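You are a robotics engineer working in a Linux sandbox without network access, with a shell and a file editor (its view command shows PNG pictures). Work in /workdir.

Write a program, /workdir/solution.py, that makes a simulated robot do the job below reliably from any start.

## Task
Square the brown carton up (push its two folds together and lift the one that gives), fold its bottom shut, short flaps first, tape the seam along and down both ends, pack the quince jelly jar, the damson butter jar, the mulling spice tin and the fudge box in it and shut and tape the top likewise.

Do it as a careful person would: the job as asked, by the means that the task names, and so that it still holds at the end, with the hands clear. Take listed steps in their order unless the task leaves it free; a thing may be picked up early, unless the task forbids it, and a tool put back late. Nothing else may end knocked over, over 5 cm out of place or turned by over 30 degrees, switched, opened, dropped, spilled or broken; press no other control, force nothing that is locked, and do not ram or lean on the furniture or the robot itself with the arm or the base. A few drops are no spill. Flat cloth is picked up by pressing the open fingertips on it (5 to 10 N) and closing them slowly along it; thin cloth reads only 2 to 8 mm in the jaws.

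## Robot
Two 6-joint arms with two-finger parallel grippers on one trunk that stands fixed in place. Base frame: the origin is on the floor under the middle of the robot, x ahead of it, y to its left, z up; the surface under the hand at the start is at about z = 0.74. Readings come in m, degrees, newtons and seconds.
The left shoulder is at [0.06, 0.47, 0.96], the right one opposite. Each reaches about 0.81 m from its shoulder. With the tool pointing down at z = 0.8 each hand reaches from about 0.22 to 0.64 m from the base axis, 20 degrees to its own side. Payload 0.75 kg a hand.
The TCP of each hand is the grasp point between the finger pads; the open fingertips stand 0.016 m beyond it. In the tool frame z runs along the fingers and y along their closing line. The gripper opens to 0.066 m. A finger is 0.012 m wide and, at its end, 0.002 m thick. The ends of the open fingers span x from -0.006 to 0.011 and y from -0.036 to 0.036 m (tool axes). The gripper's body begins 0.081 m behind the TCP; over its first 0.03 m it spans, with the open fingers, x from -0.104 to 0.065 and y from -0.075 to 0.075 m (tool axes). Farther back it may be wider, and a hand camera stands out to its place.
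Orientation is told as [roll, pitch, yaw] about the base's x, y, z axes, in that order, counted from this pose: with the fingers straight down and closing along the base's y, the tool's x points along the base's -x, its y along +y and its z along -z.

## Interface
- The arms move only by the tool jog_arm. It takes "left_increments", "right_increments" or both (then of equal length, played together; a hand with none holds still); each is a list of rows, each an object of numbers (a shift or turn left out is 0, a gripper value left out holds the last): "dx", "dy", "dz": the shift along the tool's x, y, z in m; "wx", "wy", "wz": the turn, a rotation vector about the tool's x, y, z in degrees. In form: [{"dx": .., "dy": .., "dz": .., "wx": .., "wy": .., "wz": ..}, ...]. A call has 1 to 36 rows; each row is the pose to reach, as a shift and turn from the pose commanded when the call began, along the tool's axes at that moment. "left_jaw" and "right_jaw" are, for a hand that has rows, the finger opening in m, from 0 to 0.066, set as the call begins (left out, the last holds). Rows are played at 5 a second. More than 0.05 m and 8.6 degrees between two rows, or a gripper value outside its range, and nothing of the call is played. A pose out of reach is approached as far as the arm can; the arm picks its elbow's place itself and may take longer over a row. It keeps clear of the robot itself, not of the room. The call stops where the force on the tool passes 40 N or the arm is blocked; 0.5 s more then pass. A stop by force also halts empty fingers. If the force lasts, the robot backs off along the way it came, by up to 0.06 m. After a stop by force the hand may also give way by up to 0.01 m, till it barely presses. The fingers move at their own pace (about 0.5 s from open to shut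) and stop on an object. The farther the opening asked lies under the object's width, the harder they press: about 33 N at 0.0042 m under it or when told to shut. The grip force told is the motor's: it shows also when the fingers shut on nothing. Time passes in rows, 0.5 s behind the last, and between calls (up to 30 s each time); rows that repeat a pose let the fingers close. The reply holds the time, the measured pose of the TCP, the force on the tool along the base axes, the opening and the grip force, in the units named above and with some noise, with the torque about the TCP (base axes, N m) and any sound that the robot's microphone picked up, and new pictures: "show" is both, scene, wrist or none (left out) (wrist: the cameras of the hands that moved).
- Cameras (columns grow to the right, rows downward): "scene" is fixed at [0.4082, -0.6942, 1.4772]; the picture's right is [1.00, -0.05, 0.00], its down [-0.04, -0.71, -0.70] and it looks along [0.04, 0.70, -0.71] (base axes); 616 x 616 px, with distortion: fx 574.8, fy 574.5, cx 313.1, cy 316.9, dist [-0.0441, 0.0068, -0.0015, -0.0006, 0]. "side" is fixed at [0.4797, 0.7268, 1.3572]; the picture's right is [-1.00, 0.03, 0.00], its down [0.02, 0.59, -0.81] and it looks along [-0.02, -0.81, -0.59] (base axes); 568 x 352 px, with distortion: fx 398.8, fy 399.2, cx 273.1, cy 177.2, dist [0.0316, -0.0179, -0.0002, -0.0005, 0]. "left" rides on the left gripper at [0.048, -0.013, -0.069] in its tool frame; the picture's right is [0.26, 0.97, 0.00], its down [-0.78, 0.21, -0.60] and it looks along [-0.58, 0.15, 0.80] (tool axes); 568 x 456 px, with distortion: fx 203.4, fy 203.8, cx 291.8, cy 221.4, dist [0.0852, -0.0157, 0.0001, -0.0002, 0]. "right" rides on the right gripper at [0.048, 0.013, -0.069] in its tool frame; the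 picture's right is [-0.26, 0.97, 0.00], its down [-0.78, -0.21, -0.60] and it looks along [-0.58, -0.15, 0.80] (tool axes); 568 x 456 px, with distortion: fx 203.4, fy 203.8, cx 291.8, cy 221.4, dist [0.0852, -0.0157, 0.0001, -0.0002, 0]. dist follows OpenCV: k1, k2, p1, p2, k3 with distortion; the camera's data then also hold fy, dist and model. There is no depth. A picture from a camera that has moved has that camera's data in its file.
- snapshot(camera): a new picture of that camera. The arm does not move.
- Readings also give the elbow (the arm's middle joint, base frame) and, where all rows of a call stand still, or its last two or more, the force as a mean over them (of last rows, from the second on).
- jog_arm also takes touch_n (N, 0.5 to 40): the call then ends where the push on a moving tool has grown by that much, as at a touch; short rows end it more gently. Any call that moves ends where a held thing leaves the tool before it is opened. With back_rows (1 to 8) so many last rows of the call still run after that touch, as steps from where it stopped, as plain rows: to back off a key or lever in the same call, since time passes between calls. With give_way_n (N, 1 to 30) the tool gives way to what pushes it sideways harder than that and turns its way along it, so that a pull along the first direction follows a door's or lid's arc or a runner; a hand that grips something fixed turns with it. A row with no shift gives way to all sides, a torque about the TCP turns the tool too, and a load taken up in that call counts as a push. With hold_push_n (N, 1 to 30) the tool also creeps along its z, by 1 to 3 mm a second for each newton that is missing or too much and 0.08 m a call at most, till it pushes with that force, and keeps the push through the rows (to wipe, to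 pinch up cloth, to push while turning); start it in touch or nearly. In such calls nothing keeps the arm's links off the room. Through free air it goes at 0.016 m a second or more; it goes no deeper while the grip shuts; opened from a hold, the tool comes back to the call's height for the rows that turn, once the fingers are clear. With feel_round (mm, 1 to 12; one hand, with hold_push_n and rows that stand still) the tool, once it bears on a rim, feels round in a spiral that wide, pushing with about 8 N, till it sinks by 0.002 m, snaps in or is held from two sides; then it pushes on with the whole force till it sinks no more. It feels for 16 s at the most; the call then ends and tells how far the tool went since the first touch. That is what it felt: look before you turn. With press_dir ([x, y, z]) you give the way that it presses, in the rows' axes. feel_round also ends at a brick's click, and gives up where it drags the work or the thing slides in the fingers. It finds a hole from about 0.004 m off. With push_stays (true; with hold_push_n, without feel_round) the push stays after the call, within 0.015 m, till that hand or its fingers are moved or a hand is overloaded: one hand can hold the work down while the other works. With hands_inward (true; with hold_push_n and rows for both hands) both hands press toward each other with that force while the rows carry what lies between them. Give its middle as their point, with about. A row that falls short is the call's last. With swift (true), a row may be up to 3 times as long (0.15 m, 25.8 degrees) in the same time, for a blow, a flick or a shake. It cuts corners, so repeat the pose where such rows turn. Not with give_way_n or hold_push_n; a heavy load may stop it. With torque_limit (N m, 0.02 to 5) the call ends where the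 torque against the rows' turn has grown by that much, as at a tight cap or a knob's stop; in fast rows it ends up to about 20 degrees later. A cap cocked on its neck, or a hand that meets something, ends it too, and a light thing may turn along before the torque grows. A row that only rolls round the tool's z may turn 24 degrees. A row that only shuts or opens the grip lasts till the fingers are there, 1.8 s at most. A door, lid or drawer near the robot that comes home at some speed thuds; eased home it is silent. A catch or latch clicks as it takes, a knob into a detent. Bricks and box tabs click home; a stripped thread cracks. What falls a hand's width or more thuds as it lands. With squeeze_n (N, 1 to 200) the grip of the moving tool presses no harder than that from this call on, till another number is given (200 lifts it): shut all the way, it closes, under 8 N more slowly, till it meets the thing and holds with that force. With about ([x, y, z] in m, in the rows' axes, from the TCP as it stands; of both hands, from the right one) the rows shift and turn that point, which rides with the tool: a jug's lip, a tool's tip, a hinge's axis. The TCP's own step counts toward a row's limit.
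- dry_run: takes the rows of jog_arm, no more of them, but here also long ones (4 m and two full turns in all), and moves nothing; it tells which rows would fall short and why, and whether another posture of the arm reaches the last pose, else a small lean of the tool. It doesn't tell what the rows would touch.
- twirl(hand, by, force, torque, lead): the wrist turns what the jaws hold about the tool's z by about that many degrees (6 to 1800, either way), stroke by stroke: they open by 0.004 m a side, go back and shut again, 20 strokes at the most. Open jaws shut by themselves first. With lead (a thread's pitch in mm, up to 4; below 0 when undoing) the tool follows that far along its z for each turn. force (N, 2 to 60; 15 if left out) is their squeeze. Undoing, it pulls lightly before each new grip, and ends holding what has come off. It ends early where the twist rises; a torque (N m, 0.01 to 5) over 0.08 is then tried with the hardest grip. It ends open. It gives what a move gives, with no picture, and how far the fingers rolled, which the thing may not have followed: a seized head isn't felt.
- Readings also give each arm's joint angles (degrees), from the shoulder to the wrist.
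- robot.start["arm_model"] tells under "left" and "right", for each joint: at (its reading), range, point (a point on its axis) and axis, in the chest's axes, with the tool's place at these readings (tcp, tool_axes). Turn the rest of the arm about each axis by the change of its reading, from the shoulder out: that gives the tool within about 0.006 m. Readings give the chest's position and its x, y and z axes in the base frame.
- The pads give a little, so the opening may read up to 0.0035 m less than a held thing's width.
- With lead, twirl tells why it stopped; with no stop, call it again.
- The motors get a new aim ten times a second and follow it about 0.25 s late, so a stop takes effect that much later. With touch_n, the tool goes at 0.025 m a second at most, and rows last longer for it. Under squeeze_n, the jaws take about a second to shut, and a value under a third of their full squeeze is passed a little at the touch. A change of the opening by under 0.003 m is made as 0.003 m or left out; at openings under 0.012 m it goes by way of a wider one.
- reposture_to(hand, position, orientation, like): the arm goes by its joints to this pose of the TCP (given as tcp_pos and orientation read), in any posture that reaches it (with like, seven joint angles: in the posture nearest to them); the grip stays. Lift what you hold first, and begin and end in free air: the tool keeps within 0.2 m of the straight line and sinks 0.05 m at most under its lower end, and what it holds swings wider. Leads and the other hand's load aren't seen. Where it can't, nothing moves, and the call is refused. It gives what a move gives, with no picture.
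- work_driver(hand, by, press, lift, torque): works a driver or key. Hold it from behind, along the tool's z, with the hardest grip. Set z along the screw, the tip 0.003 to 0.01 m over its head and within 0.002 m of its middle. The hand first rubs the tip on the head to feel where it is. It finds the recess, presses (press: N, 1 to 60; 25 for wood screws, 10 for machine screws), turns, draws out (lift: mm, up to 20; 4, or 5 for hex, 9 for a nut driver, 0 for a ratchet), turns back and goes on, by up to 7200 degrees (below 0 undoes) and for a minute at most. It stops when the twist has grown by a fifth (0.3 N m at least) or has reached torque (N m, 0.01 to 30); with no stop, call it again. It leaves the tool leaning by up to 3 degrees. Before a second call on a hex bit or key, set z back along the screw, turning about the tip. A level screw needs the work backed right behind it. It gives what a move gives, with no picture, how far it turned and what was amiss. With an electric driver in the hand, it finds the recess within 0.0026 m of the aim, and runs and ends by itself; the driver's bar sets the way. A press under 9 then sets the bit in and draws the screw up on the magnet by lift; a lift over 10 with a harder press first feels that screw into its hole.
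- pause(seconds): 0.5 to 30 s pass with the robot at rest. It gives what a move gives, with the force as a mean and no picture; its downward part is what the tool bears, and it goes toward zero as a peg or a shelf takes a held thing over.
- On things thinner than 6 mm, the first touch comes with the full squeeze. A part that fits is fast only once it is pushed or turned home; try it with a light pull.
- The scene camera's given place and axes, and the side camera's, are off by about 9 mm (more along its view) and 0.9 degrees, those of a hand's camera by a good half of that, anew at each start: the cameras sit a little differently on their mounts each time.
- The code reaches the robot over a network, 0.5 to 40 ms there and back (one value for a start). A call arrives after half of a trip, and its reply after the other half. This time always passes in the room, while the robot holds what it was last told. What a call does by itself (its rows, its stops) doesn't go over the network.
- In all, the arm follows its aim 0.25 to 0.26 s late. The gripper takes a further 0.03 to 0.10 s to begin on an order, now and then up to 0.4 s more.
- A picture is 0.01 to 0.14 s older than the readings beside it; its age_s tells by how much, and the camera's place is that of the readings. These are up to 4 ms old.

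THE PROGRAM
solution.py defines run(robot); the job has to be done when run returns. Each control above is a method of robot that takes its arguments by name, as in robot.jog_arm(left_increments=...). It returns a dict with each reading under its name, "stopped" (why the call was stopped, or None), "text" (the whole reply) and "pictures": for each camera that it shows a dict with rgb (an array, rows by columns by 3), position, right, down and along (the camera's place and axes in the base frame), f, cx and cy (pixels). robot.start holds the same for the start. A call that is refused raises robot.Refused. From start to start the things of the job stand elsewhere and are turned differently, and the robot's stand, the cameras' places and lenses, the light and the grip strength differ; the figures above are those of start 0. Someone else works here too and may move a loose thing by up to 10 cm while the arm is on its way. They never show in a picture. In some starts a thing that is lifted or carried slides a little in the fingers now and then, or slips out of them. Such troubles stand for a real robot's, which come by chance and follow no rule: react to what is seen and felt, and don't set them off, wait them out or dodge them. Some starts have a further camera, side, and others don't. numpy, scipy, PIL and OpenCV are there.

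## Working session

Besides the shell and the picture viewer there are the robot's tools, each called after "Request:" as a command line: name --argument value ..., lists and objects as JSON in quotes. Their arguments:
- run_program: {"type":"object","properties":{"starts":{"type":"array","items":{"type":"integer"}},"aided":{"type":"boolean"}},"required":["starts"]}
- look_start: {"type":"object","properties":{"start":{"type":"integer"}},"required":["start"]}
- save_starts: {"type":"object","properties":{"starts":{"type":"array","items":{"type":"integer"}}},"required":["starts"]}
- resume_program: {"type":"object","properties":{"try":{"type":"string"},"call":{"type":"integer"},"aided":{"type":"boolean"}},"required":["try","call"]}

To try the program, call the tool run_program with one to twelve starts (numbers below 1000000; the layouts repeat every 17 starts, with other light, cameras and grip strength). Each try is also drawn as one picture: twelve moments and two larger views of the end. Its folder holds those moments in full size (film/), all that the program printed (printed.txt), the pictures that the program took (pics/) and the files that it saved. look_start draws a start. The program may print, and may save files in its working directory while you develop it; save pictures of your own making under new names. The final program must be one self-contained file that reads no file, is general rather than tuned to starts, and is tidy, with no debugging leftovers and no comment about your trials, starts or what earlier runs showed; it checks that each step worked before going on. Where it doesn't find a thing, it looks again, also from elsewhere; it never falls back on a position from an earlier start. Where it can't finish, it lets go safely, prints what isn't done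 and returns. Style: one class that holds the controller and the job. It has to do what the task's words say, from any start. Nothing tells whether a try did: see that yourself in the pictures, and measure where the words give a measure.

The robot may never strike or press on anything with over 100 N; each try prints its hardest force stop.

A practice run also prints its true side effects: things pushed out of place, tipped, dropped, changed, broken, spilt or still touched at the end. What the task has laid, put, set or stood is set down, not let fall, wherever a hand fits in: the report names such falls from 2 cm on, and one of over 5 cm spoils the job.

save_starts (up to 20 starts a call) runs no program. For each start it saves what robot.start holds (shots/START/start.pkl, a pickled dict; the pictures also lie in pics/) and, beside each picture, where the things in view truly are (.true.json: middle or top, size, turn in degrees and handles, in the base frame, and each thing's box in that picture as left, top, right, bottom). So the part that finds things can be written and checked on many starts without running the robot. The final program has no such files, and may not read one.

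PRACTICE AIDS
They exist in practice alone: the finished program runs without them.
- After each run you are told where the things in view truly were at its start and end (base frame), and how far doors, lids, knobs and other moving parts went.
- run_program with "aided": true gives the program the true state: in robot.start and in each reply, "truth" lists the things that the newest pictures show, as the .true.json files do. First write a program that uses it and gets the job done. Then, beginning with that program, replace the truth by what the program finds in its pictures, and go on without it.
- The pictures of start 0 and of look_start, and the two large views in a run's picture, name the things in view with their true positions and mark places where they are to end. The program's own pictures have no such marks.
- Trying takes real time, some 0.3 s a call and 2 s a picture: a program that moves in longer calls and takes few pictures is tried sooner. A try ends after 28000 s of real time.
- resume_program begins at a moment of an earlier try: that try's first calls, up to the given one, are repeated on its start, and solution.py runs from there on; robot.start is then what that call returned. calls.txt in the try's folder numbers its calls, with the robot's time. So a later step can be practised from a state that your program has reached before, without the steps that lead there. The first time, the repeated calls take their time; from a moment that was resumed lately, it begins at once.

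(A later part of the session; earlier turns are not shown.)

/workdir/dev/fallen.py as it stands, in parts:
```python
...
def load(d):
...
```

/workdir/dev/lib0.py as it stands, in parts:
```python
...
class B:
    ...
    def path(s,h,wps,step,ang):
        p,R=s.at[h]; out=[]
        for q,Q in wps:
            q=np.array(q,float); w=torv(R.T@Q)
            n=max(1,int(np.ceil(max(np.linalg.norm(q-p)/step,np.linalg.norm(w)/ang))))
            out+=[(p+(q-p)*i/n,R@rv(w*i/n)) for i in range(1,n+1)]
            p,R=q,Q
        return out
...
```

```bash
cd /workdir/src; sed -n 205,310p c_sight.py; cat x_tip.py; cat bx.sh
```

```text
        self.centre, self.turn, self.skew, self.flaps = state[:2].copy(), state[TURN], state[SHEAR], state[FLAPS].copy()
        return True

    def arms_known(self, views):
        return all(np.trace(self.doubt[JOINTS[view['name']], JOINTS[view['name']]]) < 3 for view in views)

    def look_twice(self, see, name):
        """Where a thing is not seen, the hands that are clear of the work step up and back, and look again."""
        if see():
            return
        clear = {hand: goal for hand, goal in self.goal.items() if goal[0][2] > (self.rim or TABLE) + 0.05}
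        if clear:
            self.move(**{hand: (point + vec(-0.02, 0, 0.04), axes) for hand, (point, axes) in clear.items()})
        found = see()
        if clear:
            self.move(**clear)
        if not found:
            raise RuntimeError(f'the {name} is not to be seen')

    def find_carton(self, **spread):
        self.look_twice(lambda: self.see_carton(search=True, **spread), 'carton')

    def locate(self, views, name, near, reach, yaws, cell):
        """The few places within reach of `near` where a thing's top fits the views best, as (score, place, yaw)."""
        size = int(max(np.linalg.norm(outline, axis=1).max() for _, outline, _ in SHAPES[name]) / cell + 0.008 / cell)
        half, fields = round(reach / cell), []
        for height, _, colour in SHAPES[name]:
            total, weight = 0, 0.05
            for view in views:
                rgb, known = plan_view(view, self.camera(view), vec(*near, height), (half + size) * cell, cell)
                known = known[..., None] * (1 if view['name'] in HANDS else 0.3)
                edges = edge_field(np.log(cv2.GaussianBlur(rgb, (0, 0), 0.8) + 14), 0.04 * cell / 0.001)
                total, weight = total + np.dstack([tints(rgb, view['wood'])[colour], edges]) * known, weight + known
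            fields.append(np.float32(total / weight))
        scores = np.mean([[cv2.matchTemplate(field, template(outline @ rot_z(yaw)[:2, :2].T, size, cell), cv2.TM_CCORR)
                           for yaw in yaws] for field, (_, outline, _) in zip(fields, SHAPES[name])], axis=0)
        places, found = near + cell * np.mgrid[-half:half + 1, -half:half + 1].T, []
        for _ in range(5):
            best = np.unravel_index(np.argmax(scores), scores.shape)
            found.append((scores[best], places[best[1:]], yaws[best[0]]))
            scores[:, np.linalg.norm(places - places[best[1:]], axis=2) < 0.03] = 0
        return found

    def refine(self, views, name, place, yaw):
        """The best fit close to a place, in the hands' views alone."""
        yaws = yaw + np.arange(-7.5, 8, 1.5) if name in YAWS else [0.0]
        return self.locate([view for view in views if view['name'] in HANDS], name, place, 0.012, yaws, 0.001)[0]

    def match_goods(self, views, names, near, reach):
        """Finds the goods together, as each takes a place of its own."""
        def worth(choice):
            gaps = pdist(np.array([place for _, place, _ in choice]))
            stayed = [name in self.goods and np.linalg.norm(place - self.goods[name][0]) < 0.015
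                      for name, (_, place, _) in zip(names, choice)]
            odd_gaps = 9 * np.sum(gaps < 0.045) + 0.15 * np.sum(gaps > 0.17)
            return sum(score for score, _, _ in choice) + 0.25 * sum(stayed) - odd_gaps

        options = [self.locate(views, name, near, reach, YAWS.get(name, [0.0]), 0.002) for name in names]
        return dict(zip(names, max(product(*options), key=worth)))

    def see_goods(self, views):
        views = views + self.shoot('left', 'scene', 'side')
        found = self.match_goods(views, list(PACKING), self.flat(0.03, 0.39, 0)[:2], 0.24)
        self.goods = {name: (place, yaw) for name, (score, place, yaw) in found.items() if score > 0.5}
        return len(self.goods) == len(PACKING)

    def middle_of_goods(self):
        return np.mean([place for place, _ in self.goods.values()], axis=0)

    def update_goods(self, views, least):
        """Matches what is left to pack, and takes over the places that score well enough."""
        found = self.match_goods(views, list(self.goods), self.middle_of_goods(), 0.18)
        self.goods.update({name: (place, yaw) for name, (score, place, yaw) in found.items() if score > least})
        return found

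    def see_jar(self, views, name):
        """Finds out whether a jar that is left to pack stands or has fallen over, and renames it if need be."""
        shapes = name, FALLEN[name]
        others = [other for other in self.goods if other not in shapes]
        found = max((self.match_goods(views, others + [shape], self.middle_of_goods(), 0.18) for shape in shapes),
                    key=lambda match: sum(score for score, _, _ in match.values()) - 0.2 * (name in match))
        old, new = shapes[::-1] if name in found else shapes
        if self.goods.pop(old, None):
            self.goods[new] = found[new][1:]

    def see_good(self, name):
        """Finds the thing that the left hand is over."""
        views = self.shoot('left', 'scene', 'side')
        score, place, yaw = self.refine(views, name, *self.update_goods(views, 0.9)[name][1:])
        if score > 0.8:
            self.goods[name] = place, yaw
        return score > 0.8

    def keep_in_sight(self, name):
        """Checks that the thing is still under the left hand, and finds it more exactly."""
        score, place, yaw = self.refine(self.shoot('left'), name, *self.goods[name])
        if score < 0.6 or np.linalg.norm(place - self.goods[name][0]) > 0.01:
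            raise RuntimeError(f'the {name} is no longer under the hand')
        self.goods[name] = place, yaw

    def see_packed(self, name, a, b):
        """Whether the left hand sees the thing's top at its place in the carton."""
        found = self.locate(self.shoot('left'), name, self.at(a, b, 0)[:2], 0.026, YAWS.get(name, [0.0]), 0.002)
        return found[0][0] > 0.7

    def tape_tint(self, view, places):


class Exp(Watched):
    """Tips the jar over on purpose, several times, before it is packed."""

    def truth_of(self, name):
        self.shoot('left', 'scene', 'side'); return self.T.get(TRUE_NAME[name])

    def tip(self, name, rng):
        self.pick(name, PACKING[name][3])
        wide = rng.random() < .4 and len(self.goods) == 1
        for n in range(20000):
            way = rng.uniform(0, 360); place = self.board + (rng.uniform((-.12, -.1), (.12, -.02)) if wide else rng.uniform(-.05, .05, 2) * (1, .8) - (0, .015)); axes = lean(way, rng.uniform(58, 66), aim(rng.uniform(-150, 110), 0))
            q = inverse('left', (vec(*place, .83), axes)); q2 = inverse('left', (vec(*place, .93), axes))
            P = vec(*place, .83) + np.array([(-.115, 0, -.112), (-.115, 0, -.155), (0, .075, -.095), (0, -.075, -.095), (.07, 0, -.095), (0, 0, -.2), (0, 0, .05), (0, 0, 0)]) @ axes.T
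            if any(np.linalg.norm(P[:, :2] - p, axis=1).min() < .075 for o, (p, _) in self.goods.items() if o != name): continue
            if q is not None and q2 is not None and abs(q[4]) > 20 and q[4] < 118 and q[2] > 25 and np.abs(q[[3, 5]]).max() < 165 and P[:, 2].min() > .795 and P[:, 0].min() > .23 and P[:, 1].min() > self.centre[1] + .17: break
        else: place, axes = self.board, aim(self.grasp[0], 60)
        self.move(left=(vec(*place, .93), axes), swing=True)
        self.move(left=(vec(*place, rng.uniform(.83, .86)), axes))
        self.release('left', OPEN, hold=4)

    def see_jar(self, views, name):
        near = self.middle_of_goods()
        found = {shape: self.locate(views, shape, near, 0.18, YAWS.get(shape, [0.0]), 0.002)[0] for shape in (name, FALLEN[name])}
        t = self.T.get(TRUE_NAME[name], {})
        self.say(f'   jar#{len(self.looks)-1}', *[f'{self.thing_text(n, p, y)} y{y:.0f} {s:.2f}' for n, (s, p, y) in found.items()], 'TRUE', t.get('centre'), t.get('tilt'), t.get('yaw'))
        super().see_jar(views, name)
        if t and (t['tilt'] > 45) != (FALLEN[name] in self.goods):
            self.say('   BAD jar')
            if FIX:
                self.goods.pop(name, 0); self.goods.pop(FALLEN[name], 0)
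                self.goods[FALLEN[name] if t['tilt'] > 45 else name] = np.array(t['centre'][:2]), found[FALLEN[name]][2]

    def pack(self, name, *a):
        if not hasattr(self, 'board'): self.board = np.array(self.T0board())
        if not hasattr(self, 'tips'):
            self.rng2 = np.random.default_rng(int(self.reading['time'] * 10) + SEED); self.tips = dict(TIPS)
            if all(TIPS.values()): self.tips[list(TIPS)[int(self.rng2.random() < .6)]] = 0
        self.tip_till_fallen(name)
        super().pack(name, *a)

    def tip_till_fallen(self, name):
        while self.tips.get(name) and name in self.goods:
            self.tips[name] -= 1; self.say(f'--- tip {name} call={self.n}')
            self.attempt(lambda: self.tip(name, self.rng2)); self.look_over_goods()

    def stand_jar_up(self, name):
        while FALLEN[name] in self.goods:
            super().stand_jar_up(name)
            t = self.truth_of(name) or {}; self.say('   stood', name, t.get('centre'), t.get('foot_top_z'), t.get('tilt'), 'BAD' * (t.get('tilt') != 0))
            self.tip_till_fallen(name)

    def T0board(self):
        return self.goods['damson jar'][0] + vec(-.05, .044)


TIPS = {'quince jar': 0, 'damson jar': 5}
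SEED = 0
FIX = True


def run(robot):
    Exp(robot).work()
#!/bin/bash
cd /workdir/src; cat a_math.py a_eyes.py b_motion.py c_sight.py d_job.py w_dev.py x_tip.py > /workdir/solution.py
sed -i "s/^LAST = .*/LAST = ${LAST:-12}/; s/^SEED = .*/SEED = ${SEED:-0}/" /workdir/solution.py
[ -n "$TIPS" ] && sed -i "s/^TIPS = .*/TIPS = {'quince jar': ${TIPS%,*}, 'damson jar': ${TIPS#*,}}/" /workdir/solution.py
[ -n "$FIX" ] && sed -i "s/^FIX = .*/FIX = $FIX/" /workdir/solution.py
python3 -m py_compile /workdir/solution.py
```

```bash
cd /workdir/runs/093_start545; ls; grep -n "" printed.txt | tail -30; python3 - <<'E'
import glob,json,os
have={os.path.basename(f)[:-4] for f in glob.glob('pics/*.png')}
for f in sorted(glob.glob('pics/*_left.json')):
    n=int(os.path.basename(f)[:3])
    if 380<n<530:
        c=json.load(open(f)); print(n,[round(x,2) for x in c['position']], f'{n+1:03}_right' in have, end=' | ')
E
```

```text
calls.txt
film
film.png
pics
printed.txt
solution.py
1:Trying again, as the quince jar slipped out of the fingers
2:Trying again, as the fallen quince jar slipped out of the fingers
3:The carton is packed, shut and taped.
391 [0.4, 0.11, 1.06] True | 397 [0.39, 0.02, 1.04] False | 401 [0.41, 0.1, 1.06] True | 408 [0.41, 0.1, 1.06] True | 411 [0.41, 0.02, 0.97] False | 416 [0.4, 0.02, 0.9] False | 418 [0.4, 0.02, 0.88] False | 442 [0.21, 0.21, 1.09] False | 444 [0.26, 0.29, 1.09] False | 448 [0.4, 0.31, 0.97] False | 453 [0.39, 0.3, 0.9] False | 455 [0.39, 0.3, 0.87] False | 488 [0.36, 0.27, 1.01] False | 493 [0.36, 0.27, 0.94] False | 495 [0.36, 0.27, 0.92] False | 510 [0.36, 0.27, 1.01] True | 515 [0.33, 0.15, 1.06] True | 521 [0.33, 0.06, 1.03] False | 525 [0.33, 0.15, 1.06] True | 
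```

```bash
cd /workdir/runs/093_start545; python3 - <<'E'
from PIL import Image
import numpy as np
a=[np.array(Image.open(f'pics/{n}_left.png').convert('RGB')) for n in (510,521)]
Image.fromarray(np.hstack(a)).save('/tmp/m.png')
E
cd /workdir/src; grep -n "SHAPES\|^GOODS\|^FALLEN\|^YAWS\|^GRIP_DEPTH\|^PACKING" a_*.py b_*.py; sed -n '/^GOODS/,/^$/p' a_math.py a_eyes.py; sed -n '/^SHAPES/,/^$/p' a_eyes.py a_math.py; sed -n '/    def take(/,/^$/p' b_motion.py;  sed -n '/^def tints/,/^$/p' a_eyes.py
```

```text
a_eyes.py:247:SHAPES = {'fudge box': [(BOARD + 0.036, oblong(-0.0255, 0.0255, 0.0385), 'blue'),
a_eyes.py:259:YAWS = {'fudge box': np.arange(0, 180, 12.0), 'tape gun': np.arange(-66, 67, 6.0),
a_math.py:36:FALLEN = {'quince jar': 'fallen quince jar', 'damson jar': 'fallen damson jar'}
a_math.py:37:GOODS = {'fudge box': 0.036, 'spice tin': 0.05, **dict.fromkeys(FALLEN, 0.072), **dict.fromkeys(FALLEN.values(), 0.054)}
a_math.py:38:GRIP_DEPTH = {'fudge box': 0.014, 'spice tin': 0.014, **dict.fromkeys(FALLEN, 0.018),
a_math.py:40:PACKING = {'fudge box': (0.055, -0.018, -90, 11, 22), 'spice tin': (-0.005, -0.035, -90, 15),
GOODS = {'fudge box': 0.036, 'spice tin': 0.05, **dict.fromkeys(FALLEN, 0.072), **dict.fromkeys(FALLEN.values(), 0.054)}
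GRIP_DEPTH = {'fudge box': 0.014, 'spice tin': 0.014, **dict.fromkeys(FALLEN, 0.018),
              **dict.fromkeys(FALLEN.values(), 0.043)}
PACKING = {'fudge box': (0.055, -0.018, -90, 11, 22), 'spice tin': (-0.005, -0.035, -90, 15),
           'quince jar': (-0.005, 0.032, -90, 3), 'damson jar': (-0.066, 0.0, -180, 10)}
BOARD = TABLE + 0.008

SHAPES = {'fudge box': [(BOARD + 0.036, oblong(-0.0255, 0.0255, 0.0385), 'blue'),
                        (BOARD + 0.036, oblong(-0.021, 0.021, 0.0155), 'white')],
          'spice tin': [(BOARD + 0.05, disc(0.0255), 'steel')],
          'quince jar': [(BOARD + 0.072, disc(0.0222), 'gold')],
          'damson jar': [(BOARD + 0.072, disc(0.0222), 'red')],
          **{FALLEN[name]: [(BOARD + 0.027, oblong(-0.0222, 0.0222, 0.007, 0.029), lid),
                            (BOARD + 0.027, oblong(-0.026, 0.026, 0.024, -0.011), 'jam')]
             for name, lid in (('quince jar', 'gold'), ('damson jar', 'scarlet'))},
          'tape gun': [(TABLE + 0.056, disc(0.036, 0.0345, 0.009), 'red'),
                       (TABLE + 0.054, disc(0.053, 0.0345, 0.009), None),
                       (TABLE + 0.043, oblong(-0.142, -0.018, 0.011, -0.0165), 'red')]}

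    def take(self, hand, name, least, most, **options):
        """Shuts the jaws and checks that something of the right width is in them."""
        self.grip(hand, 0.0, **options)
        if not least < self.width(hand) < most:
            raise RuntimeError(f'the {name} is not in the jaws')
        self.held[hand], self.taken_at[hand] = name, self.goal[hand]

def tints(rgb, wood):
    """How much each pixel is of each of the things' colours, from 0 to 1, given the table's hue and saturation."""
    (red, green, blue), (hue, saturation) = np.moveaxis(rgb, -1, 0), warmth(rgb)
    yellower, deeper, glare = hue - wood[0], saturation - wood[1], above(rgb.min(axis=-1), 205, 25)
    scarlet = above(0.25, hue, 0.1) * above(saturation, 0.45, 0.15) * above(red, 25, 20)
    pale = np.maximum(above(-deeper, 0.05, 0.08) * above(red - green, -6, 10) * above(red, 50, 30), glare)
    return {'red': above(0.38, hue, 0.12) * above(saturation, 0.15, 0.15) * above(red, 25, 20),
            'gold': np.maximum(above(yellower + 0.6 * deeper, 0.05, 0.08) * above(yellower, -0.01, 0.04)
                               * above(1.25, hue, 0.2) * above(saturation, 0.1, 0.12), 0.7 * glare),
            'scarlet': scarlet, 'steel': pale,
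            'jam': np.maximum(above(-yellower, 0.05, 0.08) * above(saturation, 0.05, 0.1) * (1 - scarlet), pale),
            'blue': above(blue - red, 15, 25) * above(blue - green, 5, 20),
            'white': above(rgb.min(axis=-1) / (rgb.max(axis=-1) + 8), 0.65, 0.15) * above(red, 90, 50), None: 0 * red}
```

View /tmp/m.png

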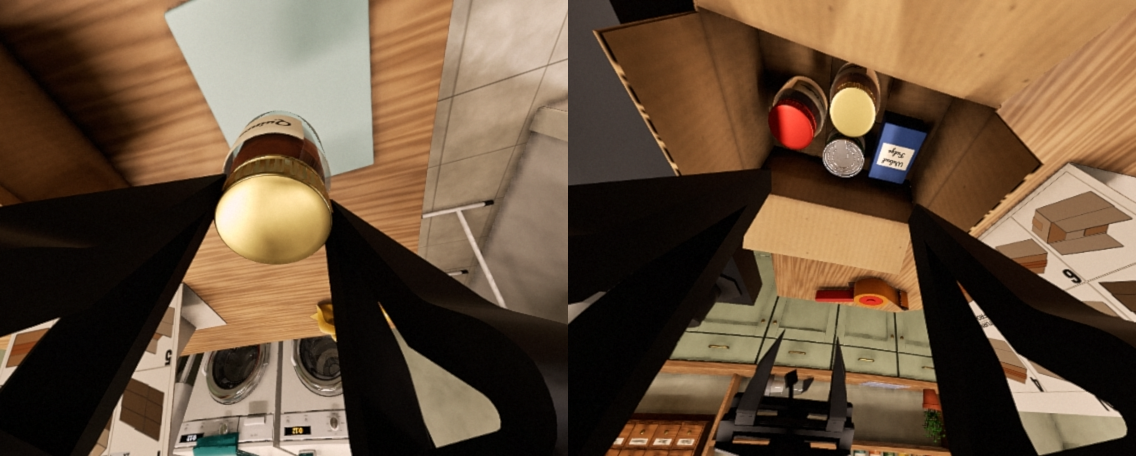

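```bash
cd /workdir/src; cat w_dev.py; cat build.sh; cat ed.py; sed -n 1,45p a_math.py
```

```text
# ======================================================================== development wrapper
import glob, os, pickle, time, traceback


def rpy_of(axes):
    return Rotation.from_matrix(axes @ TOOL_DOWN).as_euler('xyz', degrees=True)


def true_standing(T):
    c = T['brown carton']; A = (c['yaw'] + 90) % 180 - 90; P = {'front': np.array(c['centre'][:2])}
    for k in ('left', 'right', 'back'):
        for n, f in ((k + ' wall', 'centre'), (k + ' bottom flap', 'pivot'), (k + ' top flap', 'pivot')):
            if n in T: P[k] = np.array(T[n][f][:2]); break
    if 'back' in P: m = (P['front'] + P['back']) / 2
    elif 'left' in P and 'right' in P: m = (P['left'] + P['right']) / 2
    else: m = np.array(T['inside']['top'][:2])
    d = rot_z(-A)[:2, :2] @ (P['front'] - m); skew = np.degrees(np.arctan(d[0] / d[1]))
    flaps = {}
    for n, t in T.items():
        if 'flap' in n and t['pivot'][2] > c['centre'][2]:
            d = rot_z(-A)[:2, :2] @ (np.array(t['pivot'][:2]) - m)
            flaps[(FAR if d[0] > 0 else NEAR) if n.split()[0] in ('left', 'right') else (LEFT if d[1] > 0 else RIGHT)] = t['now']
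    return m, A, skew, flaps


def true_opening(T):
    return T['left wall']['now'] if 'left wall' in T else T['right wall']['now'] if 'right wall' in T else 180 - T['back wall']['now'] if 'back wall' in T else np.nan


def true_roller(T, centre, turn, rim, guess):
    from scipy.optimize import least_squares
    t = T.get('red tape gun')
    if not t or 'handles' not in t: return None
    d = np.subtract(t['handles'][0], t['centre'])
    def res(r):
        G = guess @ from_rotvec(r)
        return np.r_[(G @ [-.093, -.0165, 0] - d) * 2000, (np.degrees(np.arccos(G[2, 2])) - t['tilt']) / .3, ((np.degrees(np.arctan2(G[1, 0], G[0, 0])) - t['yaw'] + 180) % 360 - 180) * np.hypot(G[0, 0], G[1, 0]) / .4, r / 15]
    G = guess @ from_rotvec(least_squares(res, np.zeros(3)).x); M = rot_z(turn); g = M.T @ G
    return (t['centre'] + G @ GUN_ROLLER - vec(*centre, rim)) @ M, np.degrees(np.arctan2(g[0, 0], -g[2, 0])), round(np.degrees(np.arcsin(g[0, 2])))


TRUE_NAME = {'fudge box': 'fudge box', 'spice tin': 'mulling spice tin', 'quince jar': 'quince jelly jar', 'damson jar': 'damson butter jar'}


class Logged(CartonPacker):
    KEEP = ('robot', 'out', 'log', 'reading', 'began', 'looks', 'T')

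    def __init__(self, robot):
        self.n = 0; self.out = open('out.txt', 'w'); self.log = []; self.looks = []; self.began = time.time(); self.T = {}; self.first = 0; self.sounds = []
        self.note_truth(robot.start)
        super().__init__(robot)
        if robot.start['time'] > 0:
            key = self.key(robot.start)
            best = (1e9,)
            for f in sorted(glob.glob('/workdir/runs/*/states.pkl'))[::-1]:
                for k, v in pickle.load(open(f, 'rb')).items():
                    d = np.abs(np.subtract(k, key)); d = max(d[0] * 0.002, d[1:].max())
                    if d < best[0]: best = (d, f, v)
            if best[0] > 0.006: raise SystemExit('no state for ' + str(key))
            self.__dict__.update(best[2]); self.say('resumed', best[:2], self.first)

    @staticmethod
    def key(r): return (round(r['time'], 1), *r['left_tcp_pos'], *r['right_tcp_pos'])

    def say(self, *a): print(*a, file=self.out, flush=True)

    def note_truth(self, reply):
        if 'truth' in reply: self.T = {t['name'].replace('brown carton ', ''): t for t in reply['truth']}

    def truth_text(self):
        T, o = self.T, ''
        if 'brown carton' in T:
            c = T['brown carton']
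            if 60 < c['tilt'] < 120:
                try:
                    m, A, sk, fl = true_standing(T)
                    o += f"S({m[0]*1000:.0f},{m[1]*1000:.0f},{c['centre'][2]*1000:.0f}) A{A:.0f} t{c['tilt']} sk{sk:.0f} " + ' '.join('FLNR'[k] + f'{v:.0f}' for k, v in sorted(fl.items()))
                except Exception: o += 'S?'
            else: o += f"C({c['centre'][0]*1000:.0f},{c['centre'][1]*1000:.0f},{c['centre'][2]*1000:.0f}) y{c['yaw']:.0f} t{c['tilt']} th{true_opening(T):.0f}"
        return o

    def call(self, control, **arguments):
        reply = super().call(control, **arguments); self.n += 1; self.note_truth(reply)
        self.sounds += [x.strip() for line in reply.get('text', '').splitlines() if line.startswith('heard:') for x in line[6:].split(',')]
        self.log.append(dict(n=self.n, control=control, L={k: v for k, v in reply.items() if k != 'pictures'}))
        if control == 'jog_arm': self.pending = [h for h in HANDS if h + '_increments' in arguments]
        return reply

    def move(self, *a, **k):
        import sys
        f = sys._getframe(1)
        while f.f_code.co_name in ('move', 'grip', 'feel', 'take', 'release', 'after_stop', 'carry', 'drag'): f = f.f_back
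        n = len(self.sounds)
        try: super().move(*a, **k)
        finally:
            L = self.reading; s = f"[{self.n}] {f.f_code.co_name}:{f.f_lineno} t={L['time']} {self.truth_text()}"
            for h in HANDS:
                if k.get(h) is not None: s += f" |{h[0]} e={np.round(self.lag(h)*1000).astype(int)} F={np.round(L[h+'_wrist_force']).astype(int)} w={L[h+'_grip_width']*1000:.0f}"
            if self.sounds[n:]: s += ' HEARD ' + ','.join(self.sounds[n:])
            if L.get('stopped'): s += ' STOP ' + L['stopped'][:90]
            self.say(s + self.extra())
            self.log[-1]['goal'] = dict(self.goal); self.log[-1]['at'] = (f.f_code.co_name, f.f_lineno)
        key = self.first, f.f_code.co_name
        if key in FAULTS:
            FAULTS[key] -= 1
            if FAULTS[key] == 0: raise RuntimeError('injected')

    def steps(self):
        s = super().steps(); a, b = s[6][1], s[7][1]
        return s[:6] + [('put back and check', lambda: (a(), b()))] + s[8:]

    def tape_tint(self, view, places):
        r = super().tape_tint(view, places)
        more = super().tape_tint(view, [(places[0][0], -h) for h in np.arange(0.005, 0.105, 0.005)]) if len(places) == 3 else r
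        self.say('   tint', view['name'], np.round(100 * r.min()), np.round(100 * more).astype(int).tolist()); return r

    def inspect(self):
        self.move(right=[(self.at(0.1, -0.2, 0.15), aim(self.turn + 90, 20)), (self.at(0.17, -0.1, 0.05), aim(self.turn + 100, 25))], swing=True)
        self.shoot('right', 'scene')

    def extra(self):
        s = ''
        if self.gun_lifted and self.T.get('red tape gun', {}).get('tilt', 0) > 65:
            r = true_roller(self.T, self.centre, self.turn, self.rim, self.pose('right')[1] @ gun_in_hand(self.gun_seat)[1])
            if r: s += f" roller{np.round(r[0]*1000).astype(int)}/{np.round((self.roller()-r[0])*1000).astype(int)} l{r[1]:.0f} k{r[2]}"
        elif self.T.get('red tape gun', {}).get('tilt', 0) > 1: t = self.T['red tape gun']; s += f" G{t['centre']} y{t['yaw']} t{t['tilt']}"
        for k, n in TRUE_NAME.items():
            t = self.T.get(n)
            if t and (t['foot_top_z'][0] > .7495 or t['tilt'] > 1): s += f" {k[:3]}{np.round(np.array(t['centre'])*1000).astype(int)}t{t['tilt']}"
        return s

    def work(self):
        S = {}; steps = self.steps()
        try:
            for i in range(self.first, min(len(steps), LAST + 1)):
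                self.first = i
                if self.n:
                    S[self.key(self.reading)] = pickle.loads(pickle.dumps({k: v for k, v in self.__dict__.items() if k not in self.KEEP}))
                    pickle.dump(S, open('states.pkl', 'wb'))
                self.say(f'=== {i} {steps[i][0]} call={self.n} t={self.reading["time"]} W={time.time()-self.began:.0f}')
                steps[i][1]()
            self.say('=== END', self.reading['time'])
            if INSPECT and i == 18 and 'Fake' not in str(self.robot): self.inspect()
        except Exception:
            self.say('=== FAILED', traceback.format_exc()[-900:])
            if 'Fake' in str(self.robot): raise
            for c in self.robot.start['pictures']: self.call('snapshot', camera=c)
            self.let_go()
        finally:
            pickle.dump(self.log, open('log.pkl', 'wb')); pickle.dump(self.looks, open('looks.pkl', 'wb'))


class Watched(Logged):
    """Logs what the eyes find beside the truth, and keeps the looks."""

    def note_truth(self, reply):
        super().note_truth(reply)

    def shoot(self, *names):
        import sys
        f = sys._getframe(1)
        while f.f_code.co_name.split('_')[0] in ('see', 'find', 'look', '<lambda>'): f = f.f_back
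        T, pics, views = {}, {}, []
        for c in names:
            if c not in self.cameras: continue
            p = self.call('snapshot', camera=c)['pictures'][c]; T.update(self.T); views.append(self.view_of(c, p))
            pics[c] = {k: v for k, v in p.items() if k != 'rgb'}; pics[c]['sum'] = int(p['rgb'].sum())
        self.T = T
        self.looks.append(dict(tag=sys._getframe(1).f_code.co_name, at=(f.f_code.co_name, f.f_lineno), step=self.first, n=self.n, T=T, pics=pics, L={k: v for k, v in self.reading.items() if k not in ('pictures', 'truth')},
                               me=pickle.dumps({k: v for k, v in self.__dict__.items() if k not in self.KEEP})))
        return views

    def see_carton(self, *a, **k):
        t = time.process_time(); self.agreement = np.zeros(4); ok = super().see_carton(*a, **k); FITS.clear(); i = lambda v: np.round(v).astype(int)
        self.looks[-1].setdefault('calls', []).append((a[:3], {x: y for x, y in k.items() if x != 'views'})); self.looks[-1]['after'] = self.state.copy()
        s = f"   see#{len(self.looks)-1} {'' if ok else 'LOST '}ag{i(self.agreement)} {time.process_time()-t:.1f}s {i(self.centre*1000)} A{self.turn:.0f} sk{self.skew:.0f}" + (f" fl{i(self.flaps)}" if self.rim else '')
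        try:
            c = self.T['brown carton']
            if self.rim is None: e = np.r_[(self.centre - c['centre'][:2]) * 1000, self.turn - c['yaw'] - 90, self.skew + 90 - true_opening(self.T)]; fe = ''
            else:
                m, A, sk, fl = true_standing(self.T); e = np.r_[(self.centre - m) * 1000, self.turn - A, self.skew - sk]; fe = i([self.flaps[k] - fl.get(k, self.flaps[k]) for k in range(4)])
            s += f" ERR{i(e)}{fe}" + (' BAD' if np.abs(e[:2]).max() > 9 or abs(e[2]) > 3 else '') + self.inside_text()
        except Exception: pass
        self.say(s); return ok

    def fit_carton(self, *a):
        FITS.append(super().fit_carton(*a)); return FITS[-1]

    def fit_one_by_one(self, *a):
        FITS.append(super().fit_one_by_one(*a)); return FITS[-1]

    def believe(self, state, doubt):
        self.agreement = next((r[2] for r in FITS[::-1] if r[0] is state), np.zeros(4)); super().believe(state, doubt)

    def inside_text(self):
        s = ''
        for k, n in TRUE_NAME.items():
            t = self.T.get(n)
            if t and self.first > 8:
                d = rot_z(-self.turn) @ (vec(*t['centre']) - vec(*self.centre, FLOOR))
                if abs(d[0]) < .12 and abs(d[1]) < .08 and (k == list(PACKING)[min(self.first - 9, 3)] or t['tilt'] or self.first == 13): s += f" {k[:3]}{np.round(d*1000).astype(int)}t{t['tilt']}"
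        return s

    def thing_text(self, name, place, yaw):
        t = self.T.get(TRUE_NAME.get(name.replace('fallen ', ''), 'red tape gun'))
        return f" {name[:3]}{np.round(place[:2]*1000).astype(int)}" + (f"ERR{np.round((place[:2]-t['centre'][:2])*1000).astype(int)}" + (f"{(yaw-t['yaw']+90)%180-90:.0f}" if name in YAWS else '') if t else '')

    def match_goods(self, *a):
        r = super().match_goods(*a)
        if self.first == 0 or len(a[0]) > 3 or 'side' not in self.cameras and len(a[0]) > 2: self.say(f'   goods#{len(self.looks)-1}', *[self.thing_text(n, p, y) + f' {s:.2f}' for n, (s, p, y) in r.items()])
        return r

    def refine(self, views, name, *a):
        r = super().refine(views, name, *a); self.say(f'   refine#{len(self.looks)-1}', self.thing_text(name, *r[1:]), f'{r[0]:.2f}'); return r

    def see_gun_in_hand(self):
        try: super().see_gun_in_hand()
        finally: self.say(f'   seat#{len(self.looks)-1}', np.round((self.gun_seat - GUN_SEAT) * vec(1e3, 1e3, 1e3, 1, 1, 1)), self.extra())

    def choose_grasp(self, name):
        g = super().choose_grasp(name)
        if name == 'fudge box' and OFFSET is not None: g = g[0], OFFSET
        self.say('   grasp', name, round(g[0]), g[1], 'room', round(1000 * self.finger_room(name, *g))); return g

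    def see_packed(self, name, a, b):
        r = super().see_packed(name, a, b); self.say(f'   packed#{len(self.looks)-1}', name, r); return r

    def attempt(self, action):
        def noted():
            try: action()
            except RuntimeError as e: self.say('   RETRY', e); raise
        return super().attempt(noted)


FITS = []
FAULTS = {}
LAST = 99
INSPECT = False
OFFSET = None


def run(robot):
    Watched(robot).work()
#!/bin/bash
cd /workdir/src; cat a_math.py a_eyes.py b_motion.py c_sight.py d_job.py ${W:-w_dev.py} > /workdir/solution.py
[ -n "$LAST" ] && sed -i "s/^LAST = .*/LAST = $LAST/" /workdir/solution.py
python3 -m py_compile /workdir/solution.py
def sub(f,a,b,n=1):
    s=open(f).read(); assert s.count(a)>=1,(f,a); assert n==0 or s.count(a)==n,(f,a,s.count(a)); open(f,'w').write(s.replace(a,b))
def between(f,a,b,new):
    s=open(f).read(); i=s.index(a); j=s.index(b,i); open(f,'w').write(s[:i]+new+s[j:])
"""Erects a flat carton, tapes its bottom, packs four goods in it and tapes its top.

A pose is a pair (point between the fingertips, tool axes). The standing carton's own
coordinates are a along the seam, b to the left of it and h up from the rim.
"""
import re
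from functools import partial
from itertools import product

import cv2
import numpy as np
from scipy.ndimage import gaussian_filter1d, maximum_filter1d
from scipy.optimize import minimize
from scipy.spatial.distance import pdist
from scipy.spatial.transform import Rotation

HANDS = ('left', 'right')
TABLE = 0.74

# Arms
SHOULDER = {'left': np.array([0.06, 0.47, 0.96]), 'right': np.array([0.06, -0.47, 0.96])}
JOINT_SIGN = {'left': np.array([-1, 1, 1, -1, 1, -1]), 'right': np.ones(6)}
JOINT_RANGE = np.array([[-175, 175], [-104, 70], [2, 178], [-175, 175], [-105, 126], [-175, 175]])
JOINT_SLACK = np.array([0, 0, 0, 5, 3, 9])
UPPER_ARM, ELBOW_OFFSET, FOREARM, WRIST_TO_TIP, TCP_TO_TIP = 0.3, 0.05955, 0.3, 0.2157, 0.016
WRIST_REACH = 0.6
TOOL_DOWN = np.diag([-1.0, 1.0, -1.0])
OPEN = 0.066

# Carton, between the middles of its walls
HALF_LONG, HALF_WIDE, WALL, FLAP = 0.1118, 0.0767, 0.101, 0.076
RIM_UPSIDE_DOWN, RIM_UPRIGHT, FLOOR = TABLE + 0.176, TABLE + 0.105, TABLE + 0.008
FAR, LEFT, NEAR, RIGHT = range(4)

# Goods: their heights, the depth of the grip, and the place and way of the hand in the carton
FALLEN = {'quince jar': 'fallen quince jar', 'damson jar': 'fallen damson jar'}
GOODS = {'fudge box': 0.036, 'spice tin': 0.05, **dict.fromkeys(FALLEN, 0.072), **dict.fromkeys(FALLEN.values(), 0.054)}
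GRIP_DEPTH = {'fudge box': 0.014, 'spice tin': 0.014, **dict.fromkeys(FALLEN, 0.018),
              **dict.fromkeys(FALLEN.values(), 0.043)}
PACKING = {'fudge box': (0.055, -0.018, -90, 11, 22), 'spice tin': (-0.005, -0.035, -90, 15),
           'quince jar': (-0.005, 0.032, -90, 3), 'damson jar': (-0.066, 0.0, -180, 10)}
BOARD = TABLE + 0.008

# Tape gun: u runs from the handle to the head, v across it, w up as it lies
GUN_MIDDLE_HEIGHT = TABLE + 0.029
```

```bash
cd /workdir/runs/093_start543; cat printed.txt; tail -75 calls.txt | cut -c1-170; ls pics | tail -45 | grep png | tr '\n' ' '; cat /workdir/dev/fj.py | head -60
```

```text
Trying again, as the fudge box slipped out of the fingers
Trying again, as the fudge box is not to be seen
Trying again, as the fudge box is not to be seen
Trying again, as the fudge box is not in the jaws
Could not pack the fudge box, as the fudge box is not in the jaws.
Not done: pack the fudge box, pack the spice tin, pack the quince jar, pack the damson jar, slide the carton, fold the top shut, fetch the tape gun, tape the seam, put the gun back, check the tape
379 439.0 s jog_arm
380 439.0 s snapshot
381 439.1 s snapshot
382 439.1 s snapshot
383 440.5 s jog_arm
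384 440.6 s snapshot
385 440.6 s snapshot
386 440.7 s snapshot
387 442.1 s jog_arm
388 443.2 s jog_arm
389 444.4 s jog_arm
390 445.7 s jog_arm
391 445.7 s snapshot
392 447.1 s jog_arm
393 447.1 s snapshot
394 447.1 s snapshot
395 447.2 s snapshot
396 452.3 s jog_arm
397 453.4 s jog_arm
398 456.0 s jog_arm
399 456.0 s snapshot
400 456.0 s snapshot
401 456.1 s snapshot
402 456.1 s snapshot
403 459.8 s jog_arm
404 459.8 s snapshot
405 459.9 s snapshot
406 459.9 s snapshot
407 461.1 s jog_arm
408 462.2 s jog_arm
409 462.2 s snapshot
410 463.1 s jog_arm
411 463.1 s snapshot
412 464.3 s jog_arm
413 465.1 s jog_arm
414 465.8 s jog_arm
415 466.5 s jog_arm
416 467.4 s jog_arm
417 468.2 s jog_arm
418 469.0 s jog_arm
419 471.8 s jog_arm
420 473.1 s jog_arm
421 475.0 s jog_arm
422 478.6 s jog_arm
423 478.6 s snapshot
424 480.0 s jog_arm
425 480.0 s snapshot
426 480.0 s snapshot
427 480.1 s snapshot
428 486.5 s jog_arm
429 486.5 s snapshot
430 486.6 s snapshot
431 486.6 s snapshot
432 488.0 s jog_arm
433 488.0 s snapshot
434 488.1 s snapshot
435 488.1 s snapshot
436 489.7 s jog_arm
437 490.5 s jog_arm
438 491.8 s jog_arm
439 491.8 s snapshot
440 492.7 s jog_arm
441 492.7 s snapshot
442 493.9 s jog_arm
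443 494.7 s jog_arm
444 495.4 s jog_arm
445 496.1 s jog_arm
446 496.9 s jog_arm
447 497.6 s jog_arm
448 498.3 s jog_arm
449 501.1 s jog_arm
450 502.2 s jog_arm
451 502.9 s jog_arm
452 504.3 s jog_arm
453 506.2 s jog_arm
424_scene.png 425_side.png 429_scene.png 430_side.png 431_left.png 432_right.png 434_left.png 435_scene.png 436_side.png 439_left.png 441_left.png 453_left.png 455_left.png 456_scene.png 457_side.png 459_left.png 460_scene.png 461_side.png 463_left.png 464_scene.png 465_side.png 469_left.png 471_left.png "evaluates standing/fallen on all the looks over the goods"
from fallen import *
import fallen,functools
def load2(d):
    L=pickle.load(open(d+'/looks.pkl','rb')); ks=[k for k,l in enumerate(L) if l['tag']=='look_over_goods']
    if not ks: return []
    want={(c,p['sum']) for k in ks for c,p in L[k]['pics'].items()}; ns=[L[k]['n'] for k in ks]; idx={}
    for f in glob.glob(d+'/pics/*.png'):
        n=int(os.path.basename(f).split('_')[0])
        if True: idx[f[:-4].split('_')[-1],int(np.array(Image.open(f).convert('RGB')).sum())]=f
    out=[];pend=[]
    for k in ks:
        l=L[k]; me=pickle.loads(l['me']); me={x:me[x] for x in ('state','gains','goods','cameras')}
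        try: pend+=[((c,{**p,'file':idx[c,p['sum']]},l['L']),l['T']) for c,p in l['pics'].items()]
        except KeyError: pend=[]; continue
        if 'scene' not in l['pics']: continue
        T={}
        for _,t in pend: T.update(t)
        out.append(dict(run=d[-12:],k=k,me=me,item=[x for x,_ in pend],T={n:T.get(t) for n,t in S.TRUE_NAME.items()})); pend=[]
    return out
if len(sys.argv)>1:
    E=sum([load2(d) for p in sys.argv[1:] for d in sorted(glob.glob('/workdir/runs/'+p)) if os.path.exists(d+'/looks.pkl')],[]); pickle.dump(E,open('fj.pkl','wb'))
E=pickle.load(open('fj.pkl','rb')); print(len(E)); R=[]
for e in E:
    j,v=job(e); loc=j.locate; cache={}
    def cached(views,name,near,*a):
        key=name,tuple(near)
        if key not in cache: cache[key]=loc(views,name,near,*a)
        return cache[key]
    j.locate=cached
    for n,f in S.FALLEN.items():
        t=e['T'][n]
        if n not in j.goods and f not in j.goods: continue
        o=[x for x in j.goods if x not in (n,f)]
        m=[j.match_goods(v,o+[s],j.middle_of_goods(),.18) for s in (n,f)]; a,b=[sum(x[0] for x in y.values()) for y in m]
        j.see_jar(v,n)
        if not t or t['centre'][2]<.7: continue
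        fal=45<t['tilt']<135; R.append(((b-a)*(1 if fal else -1),fal,n[:3],f"{e['run']}/{e['k']}",len(o),round(float(m[0][n][0]),2),round(float(m[1][f][0]),2),round(1000*np.linalg.norm(m[int(fal)][(n,f)[int(fal)]][1]-t['centre'][:2]))))
R.sort()
for fal in (False,True):
    r=[x for x in R if x[1]==fal]; print('fallen' if fal else 'standing',len(r))
    for x in r[:7]: print('  %.2f'%x[0],*x[2:])
    print('  far:',[x[2:] for x in r if x[-1]>25])
```

```bash
cd /workdir/src; sed -n '/^def oblong/,/^SHAPES/p' a_eyes.py; sed -n '/^def template/,/^$/p;/^def edge_field/,/^$/p;/^def warmth/,/^$/p' a_eyes.py; sed -n 257,263p a_eyes.py; cat ../dev/fallen.py | head -40; python3 - <<'E'
import json,glob
t=json.load(open(glob.glob('/workdir/shots/300/pics/*scene.true.json')[0]))
for x in (t if isinstance(t,list) else t['things']):
    if x['name'] in ('fudge box','mulling spice tin'): print(x)
E
cd /workdir/runs/093_start543; python3 - <<'E'
from PIL import Image
import numpy as np
a=[np.array(Image.open(f'pics/{n}_left.png').convert('RGB')) for n in (434,439,441,453,455,459)]
Image.fromarray(np.vstack([np.hstack(a[:3]),np.hstack(a[3:])])).resize((1278,684)).save('/tmp/m.png')
E
```

```text
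def oblong(first, last, half_width, v=0.0):
    return np.array([(first, v - half_width), (last, v - half_width), (last, v + half_width), (first, v + half_width)])


def template(outline, size, cell):
    """Weights for the colour inside an outline against that round it, and for edges along it."""
    corners = np.int32(16 * (outline / cell + size))
    mask = cv2.fillPoly(np.zeros((2 * size + 1,) * 2, np.uint8), [corners], 255, cv2.LINE_AA, 4) / 255
    rim = cv2.dilate(mask, np.ones((2 * round(0.006 / cell) + 1,) * 2)) - mask
    edges = edge_field(cv2.GaussianBlur(mask, (0, 0), 0.8), 0.3)
    colour = mask / mask.sum() - 0.7 * rim / rim.sum()
    return np.float32(np.dstack([colour, 1.5 * edges / np.linalg.norm(edges, axis=2).sum()]))


# The things from above: height, outline and colour of their tops
SHAPES = {'fudge box': [(BOARD + 0.036, oblong(-0.0255, 0.0255, 0.0385), 'blue'),
def warmth(rgb):
    """Hue (0 is red, 1 yellow) and saturation of warm colours."""
    red, green, blue = np.moveaxis(rgb, -1, 0)
    return (green - blue + 2) / np.maximum(red - blue + 4, 1), (red - blue) / (red + 8)

def edge_field(image, floor):
    """The edges' directions as doubled angles, of length 1 where they are much stronger than the floor."""
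    down, right = (np.atleast_3d(slope) for slope in np.gradient(image, axis=(0, 1)))
    power = np.sum(right ** 2 + down ** 2, axis=2, keepdims=True) + floor ** 2
    return np.dstack([np.sum(right ** 2 - down ** 2, axis=2), np.sum(2 * right * down, axis=2)]) / power

def template(outline, size, cell):
    """Weights for the colour inside an outline against that round it, and for edges along it."""
    corners = np.int32(16 * (outline / cell + size))
    mask = cv2.fillPoly(np.zeros((2 * size + 1,) * 2, np.uint8), [corners], 255, cv2.LINE_AA, 4) / 255
    rim = cv2.dilate(mask, np.ones((2 * round(0.006 / cell) + 1,) * 2)) - mask
    edges = edge_field(cv2.GaussianBlur(mask, (0, 0), 0.8), 0.3)
    colour = mask / mask.sum() - 0.7 * rim / rim.sum()
    return np.float32(np.dstack([colour, 1.5 * edges / np.linalg.norm(edges, axis=2).sum()]))

                       (TABLE + 0.043, oblong(-0.142, -0.018, 0.011, -0.0165), 'red')]}

YAWS = {'fudge box': np.arange(0, 180, 12.0), 'tape gun': np.arange(-66, 67, 6.0),
        **dict.fromkeys(FALLEN.values(), np.arange(0, 360, 12.0))}

# The gun as the hand's own camera sees it: the hub's face, the head end of the handle and arcs of the roll's two rims
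GUN_PARTS = [np.c_[disc(0.036, 0.0345, 0.009), np.full(36, 0.027)],
"collects the looks at jars from runs into fallen.pkl"
import sys,glob,pickle,os,numpy as np,importlib.util
from PIL import Image
sp=importlib.util.spec_from_file_location('sol','/workdir/solution.py'); S=importlib.util.module_from_spec(sp); sp.loader.exec_module(S)
def load(d):
    L=pickle.load(open(d+'/looks.pkl','rb')); idx={}
    first=min([l['n'] for l in L if l['step']>=11]+[9999])
    for f in glob.glob(d+'/pics/*.png'):
        if int(os.path.basename(f).split('_')[0])>=first-5: idx[f[:-4].split('_')[-1],int(np.array(Image.open(f).convert('RGB')).sum())]=f
    out=[]; pend=[]
    for k,l in enumerate(L):
        if l['step']<11 or l['tag'] not in ('look_over_goods','see_good','keep_in_sight'): continue
        me=pickle.loads(l['me']); me={x:me[x] for x in ('state','gains','goods','cameras')}
        pics={c:{**p,'file':idx[c,p['sum']]} for c,p in l['pics'].items()}
        item=[(c,p,l['L']) for c,p in pics.items()]
        if l['tag']=='look_over_goods':
            pend+=[(x,l['T']) for x in item]
            if 'scene' not in pics: continue
            item=[x for x,_ in pend]; T={}
            for _,t in pend: T.update(t)
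            pend=[]
        else: T=l['T']
        out.append(dict(run=d[-12:],k=k,tag=l['tag'],me=me,item=item,T={n:T.get(t) for n,t in S.TRUE_NAME.items()}))
    return out
def job(e):
    j=S.CartonPacker.__new__(S.CartonPacker); j.__dict__.update(pickle.loads(pickle.dumps(e['me']))); views=[]
    for c,p,L in e['item']:
        j.reading=L; views.append(j.view_of(c,{**p,'rgb':np.array(Image.open(p['file']).convert('RGB'))}))
    return j,views
if __name__=='__main__':
    E=sum([load(d) for p in sys.argv[1:] for d in sorted(glob.glob('/workdir/runs/'+p))],[]); pickle.dump(E,open('fallen.pkl','wb')); print(len(E))
{'name': 'mulling spice tin', 'centre': [0.439, 0.402, 0.773], 'size': [0.052, 0.052, 0.05], 'yaw': 162.0, 'tilt': 0, 'foot_top_z': [0.748, 0.798], 'box': [252, 273, 270, 296]}
{'name': 'fudge box', 'centre': [0.351, 0.418, 0.766], 'size': [0.052, 0.078, 0.036], 'yaw': 173.0, 'tilt': 0, 'foot_top_z': [0.748, 0.784], 'box': [220, 279, 242, 304]}
```

View /tmp/m.png

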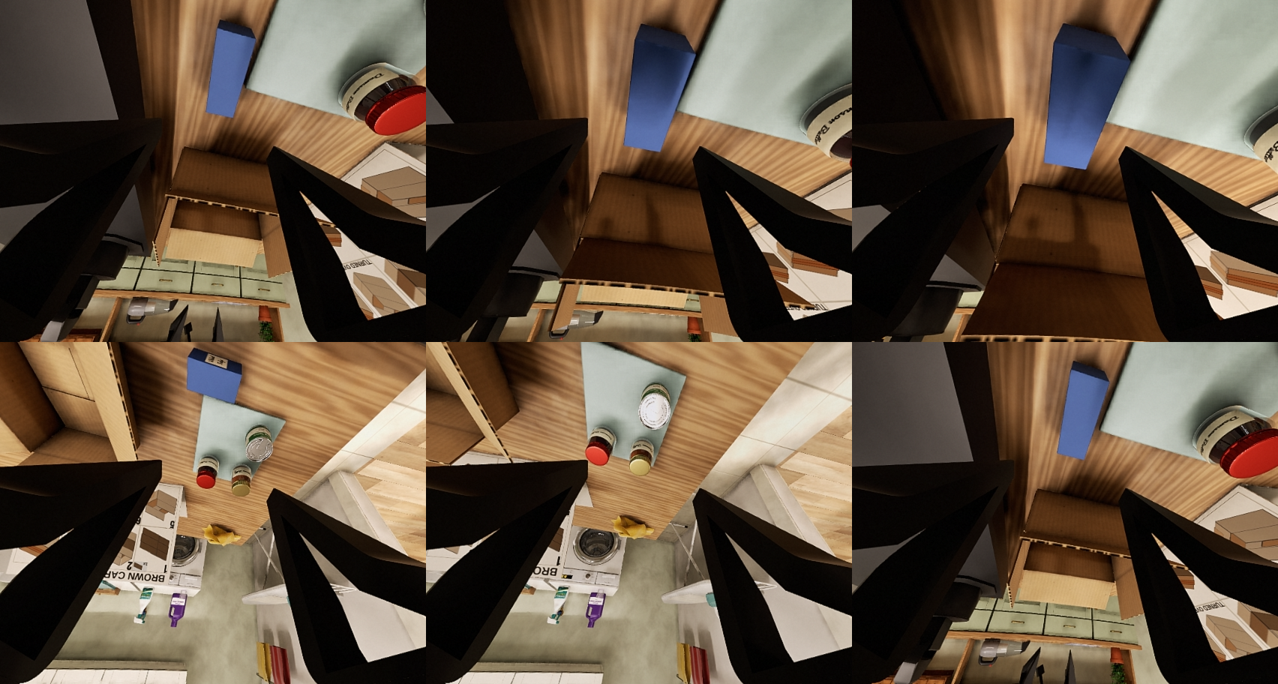

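```bash
cd /workdir/runs; python3 - <<'E'
from PIL import Image
import numpy as np,glob,json,os
T=[]
for d in sorted(glob.glob('093_*'))[:12]:
    for f in sorted(glob.glob(d+'/pics/*_left.json')):
        c=json.load(open(f)); n=int(os.path.basename(f)[:3])
        if 330<n and c['position'][2]<.87 and c['position'][1]>.0:
            T.append((d,f))
out=[]
import collections
by=collections.defaultdict(list)
for d,f in T: by[d].append(f)
for d,fs in by.items():
    # second low look is at the tin
    if len(fs)>=3: out.append(np.array(Image.open(fs[2][:-5]+'.png').convert('RGB'))[0:240,170:470])
while len(out)%4: out.append(out[0]*0)
Image.fromarray(np.vstack([np.hstack(out[i:i+4]) for i in range(0,len(out),4)])).save('/tmp/m.png')
E
grep -n "FALLEN\|see_jar\|'fudge box'" /workdir/src/[abcd]_*.py
```

```text
/workdir/src/a_eyes.py:247:SHAPES = {'fudge box': [(BOARD + 0.036, oblong(-0.0255, 0.0255, 0.0385), 'blue'),
/workdir/src/a_eyes.py:252:          **{FALLEN[name]: [(BOARD + 0.027, oblong(-0.0222, 0.0222, 0.007, 0.029), lid),
/workdir/src/a_eyes.py:259:YAWS = {'fudge box': np.arange(0, 180, 12.0), 'tape gun': np.arange(-66, 67, 6.0),
/workdir/src/a_eyes.py:260:        **dict.fromkeys(FALLEN.values(), np.arange(0, 360, 12.0))}
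/workdir/src/a_math.py:36:FALLEN = {'quince jar': 'fallen quince jar', 'damson jar': 'fallen damson jar'}
/workdir/src/a_math.py:37:GOODS = {'fudge box': 0.036, 'spice tin': 0.05, **dict.fromkeys(FALLEN, 0.072), **dict.fromkeys(FALLEN.values(), 0.054)}
/workdir/src/a_math.py:38:GRIP_DEPTH = {'fudge box': 0.014, 'spice tin': 0.014, **dict.fromkeys(FALLEN, 0.018),
/workdir/src/a_math.py:39:              **dict.fromkeys(FALLEN.values(), 0.043)}
/workdir/src/a_math.py:40:PACKING = {'fudge box': (0.055, -0.018, -90, 11, 22), 'spice tin': (-0.005, -0.035, -90, 15),
/workdir/src/c_sight.py:280:    def see_jar(self, views, name):
/workdir/src/c_sight.py:282:        shapes = name, FALLEN[name]
/workdir/src/d_job.py:777:                          (-0.022, -0.012, 0.0, 0.01, 0.02, 0.028) if name == 'fudge box' else (0.0,))
/workdir/src/d_job.py:813:        self.take('left', name, 0.036, 0.06, hold=4, squeeze_n=12 if name == 'fudge box' else 200)
/workdir/src/d_job.py:853:        fallen = FALLEN[name]
/workdir/src/d_job.py:875:            if FALLEN.get(name) in self.goods:
/workdir/src/d_job.py:876:                for other in FALLEN.keys() & self.goods.keys():
/workdir/src/d_job.py:888:        if self.held['left'] in FALLEN.values():
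/workdir/src/d_job.py:897:            for name, fallen in FALLEN.items():
/workdir/src/d_job.py:899:                    self.see_jar(views, name)Traceback (most recent call last):
  File "<stdin>", line 17, in <module>
    return _nx.concatenate(arrs, 0, dtype=dtype, casting=casting)
           ~~~~~~~~~~~~~~~^^^^^^^^^^^^^^^^^^^^^^^^^^^^^^^^^^^^^^^
ValueError: need at least one array to concatenate
```

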